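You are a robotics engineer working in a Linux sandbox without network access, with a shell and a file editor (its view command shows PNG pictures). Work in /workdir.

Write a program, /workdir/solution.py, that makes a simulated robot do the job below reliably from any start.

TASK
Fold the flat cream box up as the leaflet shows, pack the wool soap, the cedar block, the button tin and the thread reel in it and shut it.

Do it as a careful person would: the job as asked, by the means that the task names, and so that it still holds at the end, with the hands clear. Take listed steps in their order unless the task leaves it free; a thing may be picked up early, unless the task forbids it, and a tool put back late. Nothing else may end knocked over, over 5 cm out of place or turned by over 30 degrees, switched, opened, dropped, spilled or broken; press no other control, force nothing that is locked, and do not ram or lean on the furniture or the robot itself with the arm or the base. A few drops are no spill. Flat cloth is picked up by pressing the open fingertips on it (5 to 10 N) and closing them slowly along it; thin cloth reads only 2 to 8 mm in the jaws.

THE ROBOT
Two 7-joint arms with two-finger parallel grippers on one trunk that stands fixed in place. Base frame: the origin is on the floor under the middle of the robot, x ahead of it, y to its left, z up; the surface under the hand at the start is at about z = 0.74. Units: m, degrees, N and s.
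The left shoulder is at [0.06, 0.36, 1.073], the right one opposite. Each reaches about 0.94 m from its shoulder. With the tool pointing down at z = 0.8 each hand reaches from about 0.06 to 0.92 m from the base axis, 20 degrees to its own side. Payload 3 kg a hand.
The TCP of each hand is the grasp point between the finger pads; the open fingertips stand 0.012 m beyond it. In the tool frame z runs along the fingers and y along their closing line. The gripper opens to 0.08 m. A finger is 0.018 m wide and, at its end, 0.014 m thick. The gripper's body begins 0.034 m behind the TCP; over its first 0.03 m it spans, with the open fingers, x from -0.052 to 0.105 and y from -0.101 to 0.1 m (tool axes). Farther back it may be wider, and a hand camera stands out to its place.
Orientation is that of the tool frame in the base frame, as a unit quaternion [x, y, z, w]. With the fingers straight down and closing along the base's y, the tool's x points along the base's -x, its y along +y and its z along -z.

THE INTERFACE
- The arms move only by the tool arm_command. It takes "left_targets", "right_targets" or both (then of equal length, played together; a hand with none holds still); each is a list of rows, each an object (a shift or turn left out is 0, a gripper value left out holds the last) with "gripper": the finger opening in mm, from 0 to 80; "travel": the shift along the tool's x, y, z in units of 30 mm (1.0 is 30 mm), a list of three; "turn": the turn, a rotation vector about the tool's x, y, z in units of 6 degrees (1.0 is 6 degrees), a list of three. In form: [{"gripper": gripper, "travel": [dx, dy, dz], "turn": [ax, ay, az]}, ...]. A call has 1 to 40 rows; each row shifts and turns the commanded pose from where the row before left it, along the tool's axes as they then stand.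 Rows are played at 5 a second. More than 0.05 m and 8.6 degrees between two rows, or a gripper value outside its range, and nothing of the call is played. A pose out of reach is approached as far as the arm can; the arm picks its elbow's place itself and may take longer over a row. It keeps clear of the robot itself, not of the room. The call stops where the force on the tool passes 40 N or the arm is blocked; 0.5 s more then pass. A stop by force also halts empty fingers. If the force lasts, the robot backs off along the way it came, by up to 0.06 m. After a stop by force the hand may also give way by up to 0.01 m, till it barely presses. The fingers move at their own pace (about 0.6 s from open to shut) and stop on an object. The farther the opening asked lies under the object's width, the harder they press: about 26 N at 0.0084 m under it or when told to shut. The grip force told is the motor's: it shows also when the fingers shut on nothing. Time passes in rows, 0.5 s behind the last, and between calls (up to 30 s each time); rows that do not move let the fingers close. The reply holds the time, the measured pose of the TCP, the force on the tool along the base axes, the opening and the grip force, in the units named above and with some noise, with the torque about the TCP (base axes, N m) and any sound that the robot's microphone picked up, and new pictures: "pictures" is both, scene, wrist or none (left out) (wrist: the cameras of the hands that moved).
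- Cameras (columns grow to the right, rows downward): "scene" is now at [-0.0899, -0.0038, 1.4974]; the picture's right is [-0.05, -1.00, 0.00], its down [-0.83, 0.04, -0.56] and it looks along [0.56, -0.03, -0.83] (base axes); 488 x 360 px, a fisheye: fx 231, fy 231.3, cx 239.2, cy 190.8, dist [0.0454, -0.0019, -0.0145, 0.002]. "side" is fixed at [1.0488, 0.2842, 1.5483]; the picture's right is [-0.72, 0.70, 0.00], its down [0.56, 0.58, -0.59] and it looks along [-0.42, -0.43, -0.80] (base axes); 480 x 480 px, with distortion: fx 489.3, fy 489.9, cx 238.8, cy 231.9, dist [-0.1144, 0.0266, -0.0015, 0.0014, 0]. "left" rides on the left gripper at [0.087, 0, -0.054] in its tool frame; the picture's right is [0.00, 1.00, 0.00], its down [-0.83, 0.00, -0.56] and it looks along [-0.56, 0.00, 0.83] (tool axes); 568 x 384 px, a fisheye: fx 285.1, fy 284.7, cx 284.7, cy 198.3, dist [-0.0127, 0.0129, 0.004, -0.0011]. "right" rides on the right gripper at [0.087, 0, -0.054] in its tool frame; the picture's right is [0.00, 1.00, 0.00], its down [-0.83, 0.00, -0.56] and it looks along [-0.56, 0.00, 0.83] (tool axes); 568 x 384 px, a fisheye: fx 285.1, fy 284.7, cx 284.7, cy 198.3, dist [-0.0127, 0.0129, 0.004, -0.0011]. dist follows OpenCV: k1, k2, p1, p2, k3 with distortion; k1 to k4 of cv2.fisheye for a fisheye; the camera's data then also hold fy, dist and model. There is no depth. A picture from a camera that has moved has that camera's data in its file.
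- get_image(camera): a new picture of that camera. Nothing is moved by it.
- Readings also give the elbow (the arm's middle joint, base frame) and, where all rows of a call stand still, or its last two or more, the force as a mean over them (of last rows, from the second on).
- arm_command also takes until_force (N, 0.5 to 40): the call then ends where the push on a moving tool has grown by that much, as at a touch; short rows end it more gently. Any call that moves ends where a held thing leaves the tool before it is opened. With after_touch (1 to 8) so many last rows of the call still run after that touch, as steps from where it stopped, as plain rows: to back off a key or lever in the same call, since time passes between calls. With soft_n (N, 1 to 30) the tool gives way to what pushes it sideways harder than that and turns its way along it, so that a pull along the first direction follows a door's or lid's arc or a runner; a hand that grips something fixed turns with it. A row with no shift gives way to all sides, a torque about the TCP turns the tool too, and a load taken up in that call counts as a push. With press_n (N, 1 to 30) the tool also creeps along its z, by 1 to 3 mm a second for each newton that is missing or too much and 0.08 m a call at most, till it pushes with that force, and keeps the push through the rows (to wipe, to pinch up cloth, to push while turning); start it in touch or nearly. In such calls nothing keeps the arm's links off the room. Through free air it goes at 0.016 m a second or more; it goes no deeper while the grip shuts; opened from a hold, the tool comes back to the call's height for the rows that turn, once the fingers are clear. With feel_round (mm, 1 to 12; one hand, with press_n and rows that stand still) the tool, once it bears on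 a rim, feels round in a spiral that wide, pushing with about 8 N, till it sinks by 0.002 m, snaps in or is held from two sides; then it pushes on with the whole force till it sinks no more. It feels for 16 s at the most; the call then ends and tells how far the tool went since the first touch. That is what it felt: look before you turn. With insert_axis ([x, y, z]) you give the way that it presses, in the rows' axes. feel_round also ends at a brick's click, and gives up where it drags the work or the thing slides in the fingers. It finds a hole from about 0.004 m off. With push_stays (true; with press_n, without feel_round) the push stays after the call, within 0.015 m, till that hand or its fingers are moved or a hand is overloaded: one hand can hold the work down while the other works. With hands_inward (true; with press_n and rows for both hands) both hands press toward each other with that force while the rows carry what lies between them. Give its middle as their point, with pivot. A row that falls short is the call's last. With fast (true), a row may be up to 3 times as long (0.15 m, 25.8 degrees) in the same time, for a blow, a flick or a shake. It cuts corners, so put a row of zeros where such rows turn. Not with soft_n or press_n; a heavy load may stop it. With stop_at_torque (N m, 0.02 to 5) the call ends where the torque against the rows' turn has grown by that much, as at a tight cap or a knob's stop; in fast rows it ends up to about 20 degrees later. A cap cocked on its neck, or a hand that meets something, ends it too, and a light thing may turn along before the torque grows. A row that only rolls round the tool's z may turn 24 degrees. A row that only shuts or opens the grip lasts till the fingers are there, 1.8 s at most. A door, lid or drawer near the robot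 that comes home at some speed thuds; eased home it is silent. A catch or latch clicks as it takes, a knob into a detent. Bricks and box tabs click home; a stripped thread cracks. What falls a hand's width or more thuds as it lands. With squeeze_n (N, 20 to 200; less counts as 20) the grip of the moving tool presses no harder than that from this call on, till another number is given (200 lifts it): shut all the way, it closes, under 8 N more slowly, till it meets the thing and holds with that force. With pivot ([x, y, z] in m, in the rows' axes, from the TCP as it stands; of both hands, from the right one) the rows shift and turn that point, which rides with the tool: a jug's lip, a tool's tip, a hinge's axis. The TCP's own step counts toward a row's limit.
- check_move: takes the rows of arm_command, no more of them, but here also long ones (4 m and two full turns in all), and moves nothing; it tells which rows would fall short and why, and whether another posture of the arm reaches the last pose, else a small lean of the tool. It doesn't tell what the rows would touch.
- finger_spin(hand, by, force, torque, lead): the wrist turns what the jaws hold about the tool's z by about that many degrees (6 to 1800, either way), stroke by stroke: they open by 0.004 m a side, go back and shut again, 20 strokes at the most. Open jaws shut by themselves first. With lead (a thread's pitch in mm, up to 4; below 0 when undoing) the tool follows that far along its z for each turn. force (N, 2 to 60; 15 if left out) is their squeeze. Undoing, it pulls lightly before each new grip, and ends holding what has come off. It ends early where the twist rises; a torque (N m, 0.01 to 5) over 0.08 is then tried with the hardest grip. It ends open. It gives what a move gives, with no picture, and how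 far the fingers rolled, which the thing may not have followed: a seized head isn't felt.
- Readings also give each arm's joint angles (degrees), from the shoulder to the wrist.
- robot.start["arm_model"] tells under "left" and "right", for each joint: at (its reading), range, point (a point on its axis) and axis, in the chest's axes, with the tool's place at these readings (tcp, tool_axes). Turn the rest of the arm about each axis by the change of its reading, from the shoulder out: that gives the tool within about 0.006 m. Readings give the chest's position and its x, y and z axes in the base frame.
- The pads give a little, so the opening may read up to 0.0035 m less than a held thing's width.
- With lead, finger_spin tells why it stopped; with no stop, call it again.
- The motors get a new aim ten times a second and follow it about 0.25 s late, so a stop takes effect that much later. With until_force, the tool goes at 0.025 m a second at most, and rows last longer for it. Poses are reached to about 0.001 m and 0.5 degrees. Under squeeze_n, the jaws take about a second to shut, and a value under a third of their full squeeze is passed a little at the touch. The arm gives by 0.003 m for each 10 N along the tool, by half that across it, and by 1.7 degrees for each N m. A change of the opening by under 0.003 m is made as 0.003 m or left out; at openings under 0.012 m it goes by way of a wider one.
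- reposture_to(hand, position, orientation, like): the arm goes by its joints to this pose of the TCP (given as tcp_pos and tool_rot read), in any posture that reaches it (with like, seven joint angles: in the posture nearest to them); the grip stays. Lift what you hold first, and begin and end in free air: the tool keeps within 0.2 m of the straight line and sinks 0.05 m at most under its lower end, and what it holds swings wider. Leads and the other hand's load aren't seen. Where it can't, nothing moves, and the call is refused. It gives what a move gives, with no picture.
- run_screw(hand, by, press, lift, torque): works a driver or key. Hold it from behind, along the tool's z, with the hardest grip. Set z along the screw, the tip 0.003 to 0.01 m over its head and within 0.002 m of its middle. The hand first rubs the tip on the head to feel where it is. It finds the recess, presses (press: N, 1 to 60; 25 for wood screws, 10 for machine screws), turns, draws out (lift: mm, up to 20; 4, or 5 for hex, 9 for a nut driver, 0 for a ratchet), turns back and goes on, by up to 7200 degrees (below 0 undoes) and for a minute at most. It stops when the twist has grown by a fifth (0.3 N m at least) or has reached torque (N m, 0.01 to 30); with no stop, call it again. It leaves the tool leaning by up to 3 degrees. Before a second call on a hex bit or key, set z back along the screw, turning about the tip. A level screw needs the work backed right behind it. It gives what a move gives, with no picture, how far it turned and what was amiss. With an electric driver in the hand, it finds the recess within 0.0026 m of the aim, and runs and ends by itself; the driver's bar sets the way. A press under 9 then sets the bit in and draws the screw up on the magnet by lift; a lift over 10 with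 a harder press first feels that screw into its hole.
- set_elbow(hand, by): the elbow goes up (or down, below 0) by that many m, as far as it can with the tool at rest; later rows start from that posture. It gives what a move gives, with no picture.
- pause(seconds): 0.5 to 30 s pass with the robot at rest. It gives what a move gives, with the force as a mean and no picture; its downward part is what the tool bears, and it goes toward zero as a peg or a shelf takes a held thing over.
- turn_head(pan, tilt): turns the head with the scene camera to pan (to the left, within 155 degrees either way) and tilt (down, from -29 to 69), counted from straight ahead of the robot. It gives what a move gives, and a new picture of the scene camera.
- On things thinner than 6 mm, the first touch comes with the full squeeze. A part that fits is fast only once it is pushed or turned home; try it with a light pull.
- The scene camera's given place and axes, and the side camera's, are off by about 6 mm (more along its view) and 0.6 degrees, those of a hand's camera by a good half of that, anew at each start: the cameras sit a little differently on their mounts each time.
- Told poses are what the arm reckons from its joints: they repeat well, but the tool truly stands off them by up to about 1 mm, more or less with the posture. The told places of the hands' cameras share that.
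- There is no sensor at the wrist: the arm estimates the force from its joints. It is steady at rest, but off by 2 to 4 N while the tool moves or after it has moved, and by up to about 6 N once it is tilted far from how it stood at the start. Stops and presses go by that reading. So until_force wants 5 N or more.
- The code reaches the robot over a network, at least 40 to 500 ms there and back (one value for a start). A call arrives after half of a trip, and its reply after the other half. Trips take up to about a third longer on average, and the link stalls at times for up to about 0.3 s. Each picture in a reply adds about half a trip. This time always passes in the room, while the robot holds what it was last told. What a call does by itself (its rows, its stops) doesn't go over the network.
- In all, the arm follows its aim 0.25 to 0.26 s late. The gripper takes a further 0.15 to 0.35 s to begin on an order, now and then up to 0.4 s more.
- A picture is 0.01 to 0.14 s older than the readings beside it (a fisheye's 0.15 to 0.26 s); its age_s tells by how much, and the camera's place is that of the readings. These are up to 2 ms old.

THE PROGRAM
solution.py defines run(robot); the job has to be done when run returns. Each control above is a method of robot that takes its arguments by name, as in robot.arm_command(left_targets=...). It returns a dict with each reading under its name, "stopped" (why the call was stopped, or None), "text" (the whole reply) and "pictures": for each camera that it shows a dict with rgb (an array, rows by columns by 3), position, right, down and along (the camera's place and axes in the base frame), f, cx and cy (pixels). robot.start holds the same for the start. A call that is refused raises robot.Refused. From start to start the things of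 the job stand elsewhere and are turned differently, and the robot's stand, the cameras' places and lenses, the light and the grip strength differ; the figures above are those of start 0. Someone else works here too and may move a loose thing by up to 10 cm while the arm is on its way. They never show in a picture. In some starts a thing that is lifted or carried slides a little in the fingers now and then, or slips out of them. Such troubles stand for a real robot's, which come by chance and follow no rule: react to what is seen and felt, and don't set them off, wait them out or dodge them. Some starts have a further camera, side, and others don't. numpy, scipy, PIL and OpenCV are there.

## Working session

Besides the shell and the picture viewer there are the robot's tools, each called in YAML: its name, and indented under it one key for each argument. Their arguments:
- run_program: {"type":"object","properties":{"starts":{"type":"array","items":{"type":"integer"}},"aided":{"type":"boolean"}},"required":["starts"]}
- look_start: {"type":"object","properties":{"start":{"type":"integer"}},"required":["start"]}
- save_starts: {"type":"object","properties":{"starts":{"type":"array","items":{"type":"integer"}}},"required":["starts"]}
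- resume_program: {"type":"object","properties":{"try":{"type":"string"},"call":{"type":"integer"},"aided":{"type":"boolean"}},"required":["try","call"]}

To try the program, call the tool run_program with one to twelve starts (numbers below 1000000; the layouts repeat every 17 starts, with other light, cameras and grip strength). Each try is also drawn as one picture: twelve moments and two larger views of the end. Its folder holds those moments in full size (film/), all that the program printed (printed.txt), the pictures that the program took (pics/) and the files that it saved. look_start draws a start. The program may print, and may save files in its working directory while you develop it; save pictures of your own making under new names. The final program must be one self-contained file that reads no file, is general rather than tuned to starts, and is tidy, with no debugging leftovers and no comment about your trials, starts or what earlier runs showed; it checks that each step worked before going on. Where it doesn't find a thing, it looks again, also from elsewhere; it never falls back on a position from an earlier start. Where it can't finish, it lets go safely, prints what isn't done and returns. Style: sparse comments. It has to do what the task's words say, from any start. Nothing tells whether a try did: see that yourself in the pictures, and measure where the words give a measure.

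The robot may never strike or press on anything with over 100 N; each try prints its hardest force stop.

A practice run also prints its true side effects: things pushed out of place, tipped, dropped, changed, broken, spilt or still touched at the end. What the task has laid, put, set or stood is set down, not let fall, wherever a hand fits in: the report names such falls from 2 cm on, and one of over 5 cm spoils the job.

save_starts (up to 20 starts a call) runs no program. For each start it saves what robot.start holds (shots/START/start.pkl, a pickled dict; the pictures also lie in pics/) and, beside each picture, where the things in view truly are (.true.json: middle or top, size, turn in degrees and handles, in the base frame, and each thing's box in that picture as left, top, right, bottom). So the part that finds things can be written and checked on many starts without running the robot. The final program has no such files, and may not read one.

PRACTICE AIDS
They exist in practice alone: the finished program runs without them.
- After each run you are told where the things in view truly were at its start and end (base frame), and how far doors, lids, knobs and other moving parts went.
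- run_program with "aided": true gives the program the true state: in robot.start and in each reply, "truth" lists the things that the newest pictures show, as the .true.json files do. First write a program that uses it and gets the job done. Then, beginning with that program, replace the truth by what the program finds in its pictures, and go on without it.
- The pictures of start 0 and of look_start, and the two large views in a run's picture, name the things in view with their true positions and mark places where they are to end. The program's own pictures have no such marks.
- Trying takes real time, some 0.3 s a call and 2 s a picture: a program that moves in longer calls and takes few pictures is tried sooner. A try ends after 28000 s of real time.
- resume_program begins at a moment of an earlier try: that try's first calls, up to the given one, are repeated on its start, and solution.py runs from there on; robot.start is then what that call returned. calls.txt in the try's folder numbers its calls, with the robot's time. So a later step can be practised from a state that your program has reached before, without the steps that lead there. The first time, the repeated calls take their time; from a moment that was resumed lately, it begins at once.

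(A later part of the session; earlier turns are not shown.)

```bash
cd /workdir/new && ls -la && wc -l p*.py && cat bld fin && cat extra.py && cat extra.plain && cat dbg.py
```

```text
total 368
drwxr-xr-x  2 agent agent  4096 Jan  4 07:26 .
drwxr-xr-x 11 agent agent  4096 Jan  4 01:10 ..
-rwxr-xr-x  1 agent agent   665 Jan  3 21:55 bld
-rw-r--r--  1 agent agent  1326 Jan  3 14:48 c1.py
-rw-r--r--  1 agent agent  1850 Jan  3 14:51 c2.py
-rw-r--r--  1 agent agent  1065 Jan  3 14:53 c3.py
-rw-r--r--  1 agent agent  1150 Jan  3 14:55 c4.py
-rw-r--r--  1 agent agent   511 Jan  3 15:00 c5.py
-rw-r--r--  1 agent agent  1409 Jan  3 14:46 chk_col.py
-rw-r--r--  1 agent agent  7525 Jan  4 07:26 dbg.py
-rw-r--r--  1 agent agent   721 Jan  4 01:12 drop.tpl
-rw-r--r--  1 agent agent   172 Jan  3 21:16 ed.py
-rwxr-xr-x  1 agent agent   819 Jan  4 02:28 el
-rw-r--r--  1 agent agent    28 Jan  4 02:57 extra.plain
-rw-r--r--  1 agent agent  1010 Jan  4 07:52 extra.py
-rwxr-xr-x  1 agent agent  1366 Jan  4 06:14 fin
-rw-r--r--  1 agent agent 92531 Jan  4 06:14 final_v1.py
-rwxr-xr-x  1 agent agent   174 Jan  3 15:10 lg
-rwxr-xr-x  1 agent agent    93 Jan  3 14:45 mk
-rw-r--r--  1 agent agent   549 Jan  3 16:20 o1.py
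-rw-r--r--  1 agent agent  1071 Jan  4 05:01 o10.py
-rw-r--r--  1 agent agent   938 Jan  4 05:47 o11.py
-rw-r--r--  1 agent agent   803 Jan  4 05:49 o12.py
-rw-r--r--  1 agent agent   841 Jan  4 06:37 o13.py
-rw-r--r--  1 agent agent   815 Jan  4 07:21 o14.py
-rw-r--r--  1 agent agent  1086 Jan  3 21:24 o2.py
-rw-r--r--  1 agent agent   412 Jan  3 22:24 o3.py
-rw-r--r--  1 agent agent  1243 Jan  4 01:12 o4.py
-rw-r--r--  1 agent agent   943 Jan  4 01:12 o5.py
-rw-r--r--  1 agent agent   265 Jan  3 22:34 o6.py
-rw-r--r--  1 agent agent  1051 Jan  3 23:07 o7.py
-rw-r--r--  1 agent agent  1067 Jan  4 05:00 o8.py
-rw-r--r--  1 agent agent  1224 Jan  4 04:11 o9.py
-rw-r--r--  1 agent agent  2377 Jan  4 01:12 off.py
-rw-r--r--  1 agent agent  2090 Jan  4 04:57 p0_math.py
-rw-r--r--  1 agent agent 10835 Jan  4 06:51 p1_arms.py
-rw-r--r--  1 agent agent  5961 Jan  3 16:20 p2_model.py
-rw-r--r--  1 agent agent 10576 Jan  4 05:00 p3_eyes.py
-rw-r--r--  1 agent agent 14487 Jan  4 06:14 p4_find.py
-rw-r--r--  1 agent agent 10442 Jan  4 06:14 p5_bench.py
-rw-r--r--  1 agent agent 14015 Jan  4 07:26 p6_move.py
-rw-r--r--  1 agent agent 15720 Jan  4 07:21 p7_fold.py
-rw-r--r--  1 agent agent 10959 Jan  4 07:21 p8_shut.py
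-rw-r--r--  1 agent agent   782 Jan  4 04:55 packstates
-rw-r--r--  1 agent agent   304 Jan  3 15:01 r1.py
-rwxr-xr-x  1 agent agent  2206 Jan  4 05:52 sm
-rw-r--r--  1 agent agent  1285 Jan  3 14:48 t1.py
-rw-r--r--  1 agent agent   614 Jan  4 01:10 t2.py
-rw-r--r--  1 agent agent   774 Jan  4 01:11 t3.py
-rw-r--r--  1 agent agent   621 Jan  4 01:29 t4.py
-rw-r--r--  1 agent agent  1242 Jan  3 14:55 vt.py
   84 p0_math.py
  221 p1_arms.py
  130 p2_model.py
  191 p3_eyes.py
  268 p4_find.py
  214 p5_bench.py
  279 p6_move.py
  320 p7_fold.py
  236 p8_shut.py
 1943 total
#!/usr/bin/env python3
# bld [last]  |  bld RUN CALL first [last]
import sys,glob,zlib,base64,os,py_compile
os.chdir('/workdir/new'); a=sys.argv[1:]
s=''.join(open(f).read() for f in sorted(glob.glob('p[0-9]_*.py'))+['dbg.py']+glob.glob('extra.py'))
if len(a)>=3:
    f=glob.glob(f'/workdir/runs/{a[0]}*/state_{a[1]}.pkl')[0]
    s+='SAVED=%r\ndef run(robot): drive(robot,STAGES,SAVED,%s,%r,%r)\n'%(base64.b64encode(zlib.compress(open(f,'rb').read())).decode(),a[1],a[2],a[3] if len(a)>3 else None)
else: s+='def run(robot): drive(robot,STAGES,last=%r)\n'%(a[0] if a else None)
open('../solution.py','w').write(s); py_compile.compile('../solution.py',doraise=True)
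#!/usr/bin/env python3
import glob,os,ast,re,py_compile,collections
os.chdir('/workdir/new')
s='\n\n\n'.join(open(f).read().strip('\n') for f in sorted(glob.glob('p[0-9]_*.py')))+'\n'
open('../solution.py','w').write(s); py_compile.compile('../solution.py',doraise=True)
t=ast.parse(s)
loads=collections.Counter(); defs=set()
for n in ast.walk(t):
    if isinstance(n,ast.Name):
        if isinstance(n.ctx,ast.Load): loads[n.id]+=1
        else: defs.add(n.id)
    elif isinstance(n,ast.Attribute):
        if isinstance(n.ctx,ast.Load): loads[n.attr]+=1
        else: defs.add(n.attr)
    elif isinstance(n,(ast.FunctionDef,ast.ClassDef)): defs.add(n.name)
    elif isinstance(n,(ast.Import,ast.ImportFrom)): defs|={a.asname or a.name for a in n.names}
print('unused:',[d for d in defs if not loads[d]])
for f in ast.walk(t):
    if isinstance(f,ast.FunctionDef):
        l={n.id for n in ast.walk(f) if isinstance(n,ast.Name) and isinstance(n.ctx,ast.Load)}
        st={n.id for n in ast.walk(f) if isinstance(n,ast.Name) and not isinstance(n.ctx,ast.Load)}|{a.arg for a in f.args.args}
        u=st-l-{'_','self'}
        if u: print(f.name,u)
print(len(s.splitlines()),'lines; longest',max(map(len,s.splitlines())),'; triple blanks',len(re.findall(r'\n\n\n\n',s)))
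print([l for l in s.splitlines() if re.search(r'truth|open\(|pickle|imwrite|TODO|start \d',l)])
def test(bench):
    a=bench.arms; h='left'
    def tr(n,h):
        bench.robot.get_image(camera=h); t=bench.robot.T[n]; return 1000*vec(*t['centre']),t['yaw'],t['tilt']
    for i,(tilt,roll,op) in enumerate(((-45,10,80),(-45,20,44),(-45,-15,80),(-45,0,0),(-30,10,80),(-12,0,80))):
        c=tr('cedar block',h)[0]; back=unit((SHOULDER[h]-c)*(1,1,0)); camera=rot(Z,25)@-back; R=lean(camera,tilt)@upright(camera)
        sg=-np.sign(R[:,1]@back); R=max((rot(camera,s*roll)@R for s in (1,-1)),key=lambda Q:Q[2,1]*sg*np.sign(roll))
        s=(c*(1,1,0)+758*Z-R@vec(-8,sg*(op/2+(12 if roll<0 else 1 if roll else 6*(op>0))),TIP),R)
        if i==0: bench.fly({**IDLE,h:up(s,30)})
        try:
            a.go(h,up(s,30),up(s,10),step=8,grip=op); a.go(h,up(s,-3),step=3)
            for k in range(2):
                a.go(h,(s[0]-3*Z+back*11*k,R),step=4); print(tilt,roll,op,11*k,*tr('cedar block',h),a.force(h),a.lag(h))
        except Failed as e: print(e)
        a.go(h,up(a.aim[h],30),step=10)
STAGES=[test]
STAGES=[s for _,s in STEPS]
import pickle, builtins, time, traceback, base64, os
np.set_printoptions(precision=1, suppress=True, linewidth=200)
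def print(*a):
    with open('log.txt','a') as f: builtins.print(*a,file=f)
class Spy:
    def __init__(s,r): s.r=r; s.start=r.start; s.Refused=r.Refused; s.n=0; s.T={}; s.clock=0; s.fresh={}
    def __getattr__(s,k):
        def f(**a):
            try: rep=getattr(s.r,k)(**a)
            except s.Refused as e: print('   REFUSED',s.n,k,str(e)[:150]); raise
            if k in ('reposture_to','set_elbow'): builtins.print(s.n+1,'%.0f'%rep['clock'],k,a['hand'],rep[a['hand']+'_elbow'],rep[a['hand']+'_joint angles'],file=open('trace.txt','a'))
            s.n+=1; s.clock=rep.get('clock',s.clock)
            if k!='get_image' and k!='check_move': s.fresh={}
            for t in rep.get('truth') or []:
                o=s.T.get(t['name'])
                if o and 'cream box' not in t['name'] and t['name'] not in ('wool soap','cedar block','button tin','thread reel') and np.linalg.norm(vec(*t['centre'])-o['centre'])>0.0025: print('   MOVED',s.n,t['name'],o['centre'],t['centre'])
            if rep.get('stopped') and 'until_force' in a: builtins.print(s.n,'TOUCH',rep['stopped'][:140],file=open('trace.txt','a'))
            for t in rep.get('truth') or []: s.T[t['name']]=t; s.fresh[t['name']]=t
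            if rep.get('stopped') and ('until_force' not in a or 'held' in rep['stopped']): print('   STOP',s.n,rep['stopped'][:110])
            for l in rep['text'].split('\n'):
                if 'out of reach' in l and k!='set_elbow' or l.startswith('heard'): print('   NOTE',s.n,l[:160])
            return rep
        return f
def short(n): return n.replace('right ','R').replace('left ','L').replace('front ear','fe').replace('back ear','be').replace(' wall','')
def tname(n): return n[15:].replace('lid wing','wing').replace('lid flap','flap').replace('wall top','rim')
def state(b):
    d=dict(model=b.arms.model,focus=b.focus,fixes=b.fixes,woods=b.woods,box=vars(b.box),table=b.table and {k:(np.minimum(v,255).astype(np.uint8) if k=='free' else v) for k,v in vars(b.table).items()},things=[(t.place,t.yaw) for t in b.things],tips=[t.tip and tuple(t.tip) for t in b.things])
    return d
def restore(b,d):
    b.fixes,b.woods=d['fixes'],d['woods']; b.box=Box(**d['box']); b.table=Table.__new__(Table); vars(b.table).update(d['table'])
    for t,(p,y) in zip(b.things,d['things']): t.place,t.yaw=p,y
    for t,k in zip(b.things,d.get('tips',[])): t.tip=k and Tip(*k)
def mark(b,tag):
    print('##',tag,'call',b.robot.n,'t',b.robot.clock,*(['table near %.0f left %.0f foot %.0f'%(b.table.near,b.table.left,b.table.foot(600))] if tag=='survey' else [])); pickle.dump(state(b),open('state_%d.pkl'%b.robot.n,'wb'))
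_look=Bench.look; _measure=Bench.measure
def measure(s,views,guess,creases):
    box=_measure(s,views,guess,creases); T=s.robot.fresh; t=T.get('flat cream box')
    pickle.dump(dict(views=[(v.camera,v.picture) for v in views],hands=[s.arms.pose(h)+(s.arms.opening(h),) for h in HANDS],state=state(s),creases=creases,truth=T),open('look_%03d.pkl'%s.robot.n,'wb'))
    msg='  look %d ag=%.2f at %s %.1f'%(s.robot.n,agreement(views,box,s.solids()),box.origin,box.yaw)
    A={tname(n):t['now'] for n,t in T.items() if 'now' in t}
    if t: msg+=' err %s %.1f'%(box.origin[:2]-1000*vec(*t['centre'][:2]),wrap(box.yaw-t['yaw']))
    for n,a in box.angles.items():
        if n in creases or abs(a-A.get(n,a))>3.5: msg+=' %s=%.0f'%(short(n),a)+('(%.0f)'%A[n] if n in A else '')
    print(msg); return box
Bench.measure=measure
_carry=carry
def carry(bench,thing,goal,yaw,grasp,way):
    p=thing.place.copy(); _carry(bench,thing,goal,yaw,grasp,way); t=bench.robot.fresh.get(thing.name)
    print('  carry',bench.robot.n,thing.name,grasp.hand,'turn',grasp.turn,'tilt',grasp.tilt,'lift %.0f'%(way[0][0][2]-757),len(way),p[:2],'->',goal[:2],'off',(thing.place-goal)[:2],'err',t and ((thing.place-1000*vec(*t['centre']))[:2],round(wrap(thing.yaw-t['yaw'],180)*(not thing.round)),t['tilt']))
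_inspect=Bench.inspect
def inspect(s,thing):
    _inspect(s,thing); t=s.robot.T.get(thing.name)
    print('  INSPECT',s.robot.n,thing.name,s.box.local(thing.place)[:2].round(),'%.0f'%wrap(thing.yaw-s.box.yaw,180),thing.tip and vec(*thing.tip).round(),t and 'e%s z%.0f tilt %d'%((thing.place-1000*vec(*t['centre']))[:2].round(),1000*t['centre'][2]-740,t['tilt']))
    pickle.dump(state(s),open('state_%d.pkl'%s.robot.n,'wb'))
Bench.inspect=inspect
_ft=Thing.fit_tipped
def ft(t,views,near,solids):
    r=_ft(t,views,near,solids); b=BENCH[0]
    pickle.dump(dict(views=[(v.camera,v.picture,v.hands) for v in views],state=state(b),near=near,name=t.name,truth=b.robot.T.get(t.name),r=r[:2]),open('tip_%03d.pkl'%b.robot.n,'wb')); return r
Thing.fit_tipped=ft

def drive(robot,stages,saved=None,n=0,first=None,last=None):
    r=Spy(robot)
    if saved:
        import zlib
        d=pickle.loads(zlib.decompress(base64.b64decode(saved))); r.n=n; r.start=dict(r.pause(seconds=0.5),arm_model=d['model'])
    b=BENCH[0]=Bench(r)
    if saved: restore(b,d); b.focus=d['focus']
    names=[f.__name__ for f in stages]
    try:
        for f in stages[names.index(first) if first else 0:names.index(last)+1 if last else None]:
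            f(b); mark(b,f.__name__)
        if not last: b.fly(IDLE); print('ALL DONE')
    except Exception: print(traceback.format_exc().split("\n")[-2], [f.name for f in traceback.extract_tb(__import__("sys").exc_info()[2])])
    return b
_play=Arms.play; SPLIT=[0]; BENCH=[None]; PICS=[None]
def trace(a,paths,tag=''):
    b=BENCH[0]; import sys; f=sys._getframe(2); names=[]
    while f and len(names)<2:
        if f.f_code.co_name not in ('go','both','play','glide','<dictcomp>','<listcomp>'): names.append(f.f_code.co_name)
        f=f.f_back
    s='%d %.0f %s '%(a.robot.n,a.robot.clock,'<'.join(names))
    for h in HANDS:
        p,R=a.pose(h); F=a.force(h)@b.box.axes
        if h in paths: s+=' %s%s lag%s F%s g%.0f'%(h[0].upper(),b.box.local(p+R[:,2]*12),a.lag(h)@b.box.axes,F.round(),a.opening(h))
        elif np.linalg.norm(F)>8: s+=' %s F%s'%(h[0],F.round())
        if np.linalg.norm(F)>9 and p[2]>850: print('   AIRFORCE',a.robot.n,names,h,p,a.force(h),a.reply[h+'_elbow'])
    s+=' o%.1f'%max(np.degrees(np.linalg.norm(cv2.Rodrigues(a.pose(h)[1].T@a.aim[h][1])[0])) for h in paths)+' l%.0f e%.0f'%(1000*a.reply['left_elbow'][1],1000*a.reply['right_elbow'][1])
    if PICS[0]:
        for c in PICS[0]: a.robot.get_image(camera=c)
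        T=a.robot.fresh; t=T.get('flat cream box')
        if t: s+=' | %s %.0f'%(b.box.local(1000*vec(*t['centre']))[:2],wrap(t['yaw']-b.box.yaw))
        s+=' '+' '.join('%s=%.0f'%(short(tname(n)),t['now']) for n,t in sorted(T.items()) if 'now' in t and abs(t['now']-b.box.angles[tname(n)])>2.5)
    with open('trace.txt','a') as f: builtins.print(re.sub(r'\.(?=[ \]])','',re.sub(r'(?<=[ \[]) +','',s)).replace('-0 ','0 '),file=f)
def play(a,paths,carrying=False,**o):
    n=max(map(len,paths.values())); k=SPLIT[0] if SPLIT[0] and 'until_force' not in o and min(p[-1][0][2] for p in paths.values())<830 else n
    paths={h:p+[p[-1][:2]]*(n-len(p)) for h,p in paths.items()}
    for i in range(0,n,k):
        try: r=_play(a,{h:p[i:i+k] for h,p in paths.items()},carrying,**o)
        finally: trace(a,paths)
    return r
Arms.play=play
_drag=drag
def drag(bench,thing):
    p=thing.place; h,s,e=plan_drag(bench,thing); _drag(bench,thing); print('  DRAG',bench.robot.n,h,p,e[0]-s[0],'->',thing.place,bench.robot.T[thing.name]['centre'])
```

```bash
cd /workdir/new && cat p6*.py
```

```text
# ---------------------------------------------------------------- carrying things

WORK_ZONES = ((163, -135, 230), (90, -235, 385))


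class Grasp:
    """A way to hold a thing: the hand, its camera's bearing from the thing's length, and its lean.

    A tipped thing is set down with another lean, which lays it flat or nearly so.
    """

    def __init__(self, thing, h, turn, tilt, slack):
        self.thing, self.hand, self.turn, self.tilt = thing, h, turn, tilt
        self.width = thing.size[int(abs(wrap(turn, 180)) < 45)]
        skew = 0 if thing.round else abs(wrap(turn, 90))
        self.opening = min(80, self.width + slack + 0.6 * skew)
        self.rise, flat = 0, tilt
        if thing.tip:
            angle = thing.tip.angle * cs(turn - thing.tip.turn)[0]
            depths = thing.size[[2, thing.tip.turn // 90]] / 2 / (np.abs(cs(angle)) + 1e-6)
            self.rise, flat = thing.tip.middle + depths.min() - thing.size[2], wrap(tilt - angle + 14, 180) - 14
        self.last_tilt = np.clip(flat, -47, 19)
        self.cost = abs(tilt) + 1.2 * skew + 0.3 * self.width - 5 * slack + 1.5 * abs(flat - self.last_tilt)

    def pose(self, place, yaw, last=False):
        camera, (tilt, rise) = rot(Z, yaw + self.turn) @ X, (self.last_tilt, 0) if last else (self.tilt, self.rise)
        R = lean(camera, tilt) @ upright(camera)
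        return place + (5 + rise + np.abs(cs(tilt)) @ (8, 8.5)) * Z - 4 * R[:, 2], R

    def strain(self, pose):
        """How awkward a pose is for the arm."""
        room, turn = leeway({self.hand: pose}), bearing(self.hand, pose[1])
        reach = pose[0] - SHOULDER[self.hand]
        inward = np.degrees(np.arctan2(-reach @ OUTWARD[self.hand], reach[0]))
        if room < 6 or not -112 - min(inward, 30) < turn < 140:
            return np.inf
        return 0.4 * max(0, 45 - room) - 0.01 * room + 0.03 * abs(turn)


def hover(pose, distance=80):
    return pose[0] - distance * pose[1][:, 2], pose[1]


def level_with(pose, other):
    return up(pose, other[0][2] - pose[0][2])


def find_way(bench, grasp, goal, yaw):
    """The hand's poses on the lowest clear way to above the goal, or None."""
    thing, box = grasp.thing, bench.box
    x, y, _ = box.local(thing.place)
    aside = np.sign(x) * max(abs(x), 175)
    for lift in (10, 28, 49):
        for vias in ([], [(x, 20)], [(aside, y), (aside, 20)]):
            poses = [grasp.pose(box.world((*via, lift)), thing.yaw) for via in [(x, y)] + vias]
            poses += [level_with(grasp.pose(goal, yaw, last), poses[0]) for last in (False, True)]
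            rows = bench.arms.path(grasp.hand, poses, 8, poses[0])
            body = (thing.body() + box.world((x, y, lift)) - poses[0][0]) @ poses[0][1]
            if (max(map(grasp.strain, poses)) < np.inf and bench.gap(np.vstack([body @ R.T + p for p, R in rows]), thing) > 4.5
                    and bench.clearance(grasp.hand, rows[::2], grasp.width, thing) > 6):
                return poses[1:]


def rated_grasps(bench, thing, packing):
    """The grasps that the thing can be taken with where it lies, each with its cost."""
    turns = range(0, 180, 30) if thing.round else [0] if packing else (0, 15, 30, 72, 90, 108, 150, 165)
    turns = [thing.tip.turn] if thing.tip else turns
    tilts = (0, -10, -19, 10) + (() if packing else (-29, -38, -47, 19))
    for h, turn, tilt in itertools.product(HANDS, np.r_[turns, np.add(turns, 180)], tilts):
        for slack in (22, 10):
            grasp = Grasp(thing, h, turn, tilt, slack)
            start = grasp.pose(thing.place, thing.yaw)
            cost = grasp.cost + grasp.strain(start) + 12 * sum(start[1][:, 0] @ camera > 0.8 for camera in thing.snags)
            room = bench.clearance(h, [start], grasp.opening, thing) if cost < np.inf else 0
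            if room > slack / 11 and bench.clearance(h, [hover(start, 45), hover(start), up(hover(start), 60)], 80, thing) > 2:
                yield cost + 2 * max(0, 15 - room), grasp
                break


def plan_carry(bench, thing, goals, cameras=None, suits=None):
    """The easiest way to the first goal that has one; cameras tells, by hand, how the hand may face there."""
    grasps = list(rated_grasps(bench, thing, bool(cameras)))
    for goal in goals:
        options = []
        for cost, grasp in grasps:
            if cameras:
                yaws = [np.degrees(np.arctan2(c[1], c[0])) - grasp.turn for c in cameras[grasp.hand]]
            else:
                yaws = thing.yaw + vec(0, -30, 30, -60, 60, -90, 90)
            for yaw in yaws:
                askew = 0.03 * abs(wrap(yaw - thing.yaw)) + 0.25 * abs(wrap(yaw, 180)) * (not thing.round)
                options.append((cost + askew + grasp.strain(grasp.pose(goal, yaw, True)), grasp, yaw))
        clear = ((grasp, yaw) for cost, grasp, yaw in sorted(options, key=lambda option: option[0]) if cost < np.inf
                 and bench.clearance(grasp.hand, [grasp.pose(goal, yaw, True)], 0 if cameras else grasp.opening, thing) > 2
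                 and (not suits or suits(*goal, yaw)))
        for grasp, yaw in itertools.islice(clear, 6):
            way = find_way(bench, grasp, goal, yaw)
            if way:
                return goal, yaw, grasp, way


def sight(bench, thing, views, reach):
    """Finds a thing anew; tells whether it was about where it was expected."""
    def unmoved():
        thing.yaw = yaw + wrap(thing.yaw - yaw, 180) * (not thing.round)
        return np.linalg.norm(thing.place - place) < 14 and abs(thing.yaw - yaw) < 18

    place, yaw = thing.place, thing.yaw
    thing.place, thing.yaw, quality = thing.fit(views, place, reach, bench.solids(thing) + bench.box.solids())
    if quality > thing.sure and unmoved():
        return True
    thing.place, thing.yaw = place, yaw
    bench.inspect(thing)
    return not thing.tip and unmoved()


def carry(bench, thing, goal, yaw, grasp, way):
    """Takes a thing to goal; after any mishap it only finds out where and how the thing then lies."""
    arms, h, above = bench.arms, grasp.hand, hover(grasp.pose(thing.place, thing.yaw))
    thing.snags.append(above[1][:, 0])
    bench.fly({**IDLE, h: above})
    if not thing.tip and not sight(bench, thing, bench.pictures([h]), 110):
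        return
    if np.linalg.norm(arms.aim[h][0] - above[0]) > 10:
        bench.fly({**IDLE, h: above})
    start, end = grasp.pose(thing.place, thing.yaw), grasp.pose(goal, yaw, True)
    arms.go(h, hover(start, 45), hover(start, 45), step=15, grip=grasp.opening)
    if arms.go(h, start, step=5, until_force=12):
        arms.go(h, hover(start), step=15)
        return bench.inspect(thing)
    arms.go(h, start, grip=0)
    try:
        if arms.opening(h) < 12:
            raise Failed('nothing in the fingers')
        arms.go(h, level_with(start, way[0]), step=10, carrying=True)
        arms.go(h, *way, step=22, carrying=True)
        thing.snags = []
    except Failed as trouble:
        print('%s: %s' % (thing.name, trouble))
    if arms.opening(h) > 12:
        arms.go(h, level_with(arms.aim[h], up(end, -1)), step=5, until_force=8, carrying=True)
    arrived = not thing.tip and np.linalg.norm(arms.pose(h)[0] - end[0]) < 5
    thing.place, thing.yaw = goal + (arms.aim[h][0] - end[0]) * (1, 1, 0), yaw * (not thing.round)
    arms.go(h, arms.aim[h], grip=max(arms.opening(h), grasp.width) + 8)
    arms.go(h, hover(arms.aim[h]), step=14)
    arms.go(h, arms.aim[h], grip=80)
    if arrived:
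        sight(bench, thing, bench.pictures([h]), 60)
    else:
        bench.inspect(thing)


def plan_drag(bench, thing):
    """The hand, and its poses at both ends of a pull; a pull near the thing's edge goes aslant, lest it tip the thing."""
    axes, half, options = rot(Z, thing.yaw), thing.size / (2.6 if thing.round else 2), []
    for h, turn, tilt, slant in itertools.product(HANDS, (-40, -20, 20, 40), (-36, -43, -49), (0, -40, 40, -62, 62)):
        back = unit((SHOULDER[h] - thing.place) * (1, 1, 0))
        camera, pull = rot(Z, turn) @ -back, rot(Z, slant) @ back
        spot = np.clip(3 * back @ axes, -1, 1) * (half - 6)
        spot = axes @ np.clip(spot + 14 * pull @ axes, 2 - half, half - 2) - 14 * pull + thing.size * Z
        R = lean(camera, tilt) @ upright(camera)
        start = thing.place + spot - R @ vec(-8, -46 * np.sign(R[:, 1] @ back), TIP), R
        end = start[0] + (45 if slant else stretch(thing.place) - 815) * pull, R
        reach, room = leeway({h: start}), bench.clearance(h, [start, end], 80, thing)
        if min(reach, room) > -9 and bench.table.top[tuple(cell_of(thing.place + end[0] - start[0]))]:
            ease = min(reach, 8) + 0.5 * min(room, 12) - 0.1 * abs(slant) + 0.2 * tilt - 0.03 * abs(bearing(h, R))
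            options.append((ease, (h, start, end)))
    if not options:
        raise Failed('the %s is out of reach' % thing.name)
    return max(options, key=lambda option: option[0])[1]


def drag(bench, thing):
    """Draws a thing that lies beyond every grasp nearer under a fingertip."""
    arms, (h, start, end) = bench.arms, plan_drag(bench, thing)
    bench.fly({**IDLE, h: up(end, 60)})
    seen_at = thing.place
    if not sight(bench, thing, bench.pictures([h]), 110) or np.linalg.norm(arms.aim[h][0] - up(end, 60)[0]) > 10:
        return
    start = start[0] + thing.place - seen_at, start[1]
    for height, step in ((12, 10), (-3, 3)):
        with contextlib.suppress(OutOfReach):
            arms.go(h, up(start, height), up(start, height), step=step)
    arms.go(h, up(end, -3), step=5)
    arms.go(h, up(end, 15), hover(up(end, 15)), step=10)
    thing.place = thing.place + end[0] - start[0]
    sight(bench, thing, bench.pictures([h]), 60)


def zone(box, half_width, low, high):
    return box.world([(x, y, 0) for x in (-half_width, half_width) for y in (low, high)])


def set_aside(bench, thing, blocked, wanted, suits=None):
    """Takes a thing to a free spot of the table near wanted, if it can to a place and yaw that suit."""
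    table, xy = bench.table, GRID[..., :2]
    free = (blocked > thing.radius + 6) & (distance_from(~table.top) > 28) & (table.free > 60)
    free &= xy[..., 1] > table.foot(xy[..., 0]) + 80
    free &= stretch(GRID) < 830
    for other in bench.things:
        free &= (other is thing) | (np.linalg.norm(xy - other.place[:2], axis=2) > thing.radius + other.radius + 32)
    spots = []
    for near in [wanted] * 8 + [thing.place] * 6:
        if free.any():
            spots.append(GRID[free][np.linalg.norm(xy[free] - near[:2], axis=1).argmin()] + bench.box.origin * Z)
            free &= np.linalg.norm(xy - spots[-1][:2], axis=2) > 40
    plan = suits and plan_carry(bench, thing, spots, suits=suits) or plan_carry(bench, thing, spots)
    if plan:
        carry(bench, thing, *plan)
    elif stretch(thing.place) > 845:
        drag(bench, thing)
    else:
        raise Failed('there is no way to move the ' + thing.name)


def work_place(bench):
    """Where the blank should lie for both hands to get at all its edges."""
    table = bench.table
    for x in np.arange(np.clip(table.near + 232, 570, 630), 555, -3):
        if bench.front == 'left':
            yaw, wanted, low, high = 180, 55, table.foot(x - 60) + 397, table.left - 85
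        else:
            yaw, wanted, low, high = 0, -55, table.foot(x) + 275, table.left - 160
        y = np.clip(wanted, low, high) if low < high else max(high, low - 8)
        far_ears = {h: vec(x + 91, y, 0) + 98 * OUTWARD[h] for h in HANDS}
        if all(np.linalg.norm((far_ears[h] - SHOULDER[h])[:2]) < 744 for h in HANDS):
            break
    return bench.box.but((vec(x, y, 0) - bench.box.origin) * (1, 1, 0), wrap(yaw - bench.box.yaw))


def slide_path(box, goal):
    n = int(max(np.linalg.norm(goal.origin - box.origin) / 8, abs(goal.yaw - box.yaw) / 2)) + 1
    return [box.but((goal.origin - box.origin) * k / n, (goal.yaw - box.yaw) * k / n) for k in range(n + 1)]


def clear_way(bench, goal, things):
    """Moves the things out of the box's way to goal, and out of the hands' way there."""
    swept = [corners for box in slide_path(bench.box, goal) for corners in box.corners()]
    blocked = distance_from(paint(swept + [zone(goal, *limits) for limits in WORK_ZONES]))
    for moves in range(16):
        in_way = [thing for thing in things if blocked[tuple(cell_of(thing.place))] < thing.radius - 3]
        if not in_way:
            return moves
        attempt(bench, 'clearing the way', set_aside, bench, in_way[0], blocked, in_way[0].place)
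    raise Failed('the things could not be moved out of the way')


def slide_blank(bench, goal):
    """Slides the blank under the fingertips of both hands, which also feel the table's height."""
    arms, force = bench.arms, 18
    spots = {bench.front: vec(0, -40, CARD), bench.back: vec(0, 160, CARD)}

    def press(h, box):
        return box.pose(spots[h], upright(bench.side(h)))

    bench.fly({h: up(press(h, bench.box), 25) for h in HANDS})
    arms.both({h: [arms.loaded(h, press(h, bench.box), force * Z)] * 3 for h in HANDS}, step=3)
    height = np.mean([arms.pose(h)[0][2] for h in HANDS]) - TIP - CARD
    bench.box.origin[2] = goal.origin[2] = np.clip(height, bench.box.origin[2] - 2, bench.box.origin[2] + 2)
    path = slide_path(bench.box, goal)
    drag = {h: 0.4 * force * unit(press(h, bench.box)[0] - press(h, goal)[0]) for h in HANDS}
    arms.play({h: [arms.loaded(h, press(h, box), force * Z + drag[h]) for box in path] for h in HANDS})
    bench.box = goal


def arrange(bench):
    clear_way(bench, work_place(bench), bench.things)
    for _ in range(9):
        bench.notice_moves(bench.look(55), bench.things)
        goal = work_place(bench)
        if clear_way(bench, goal, bench.things):
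            continue
        off = np.abs(goal.origin - bench.box.origin)
        if off[0] < 8 and off[1] < 5 and abs(goal.yaw - bench.box.yaw) < 3:
            return
        attempt(bench, 'sliding the blank', slide_blank, bench, goal)
    raise Failed('the blank does not slide to its work place')
```

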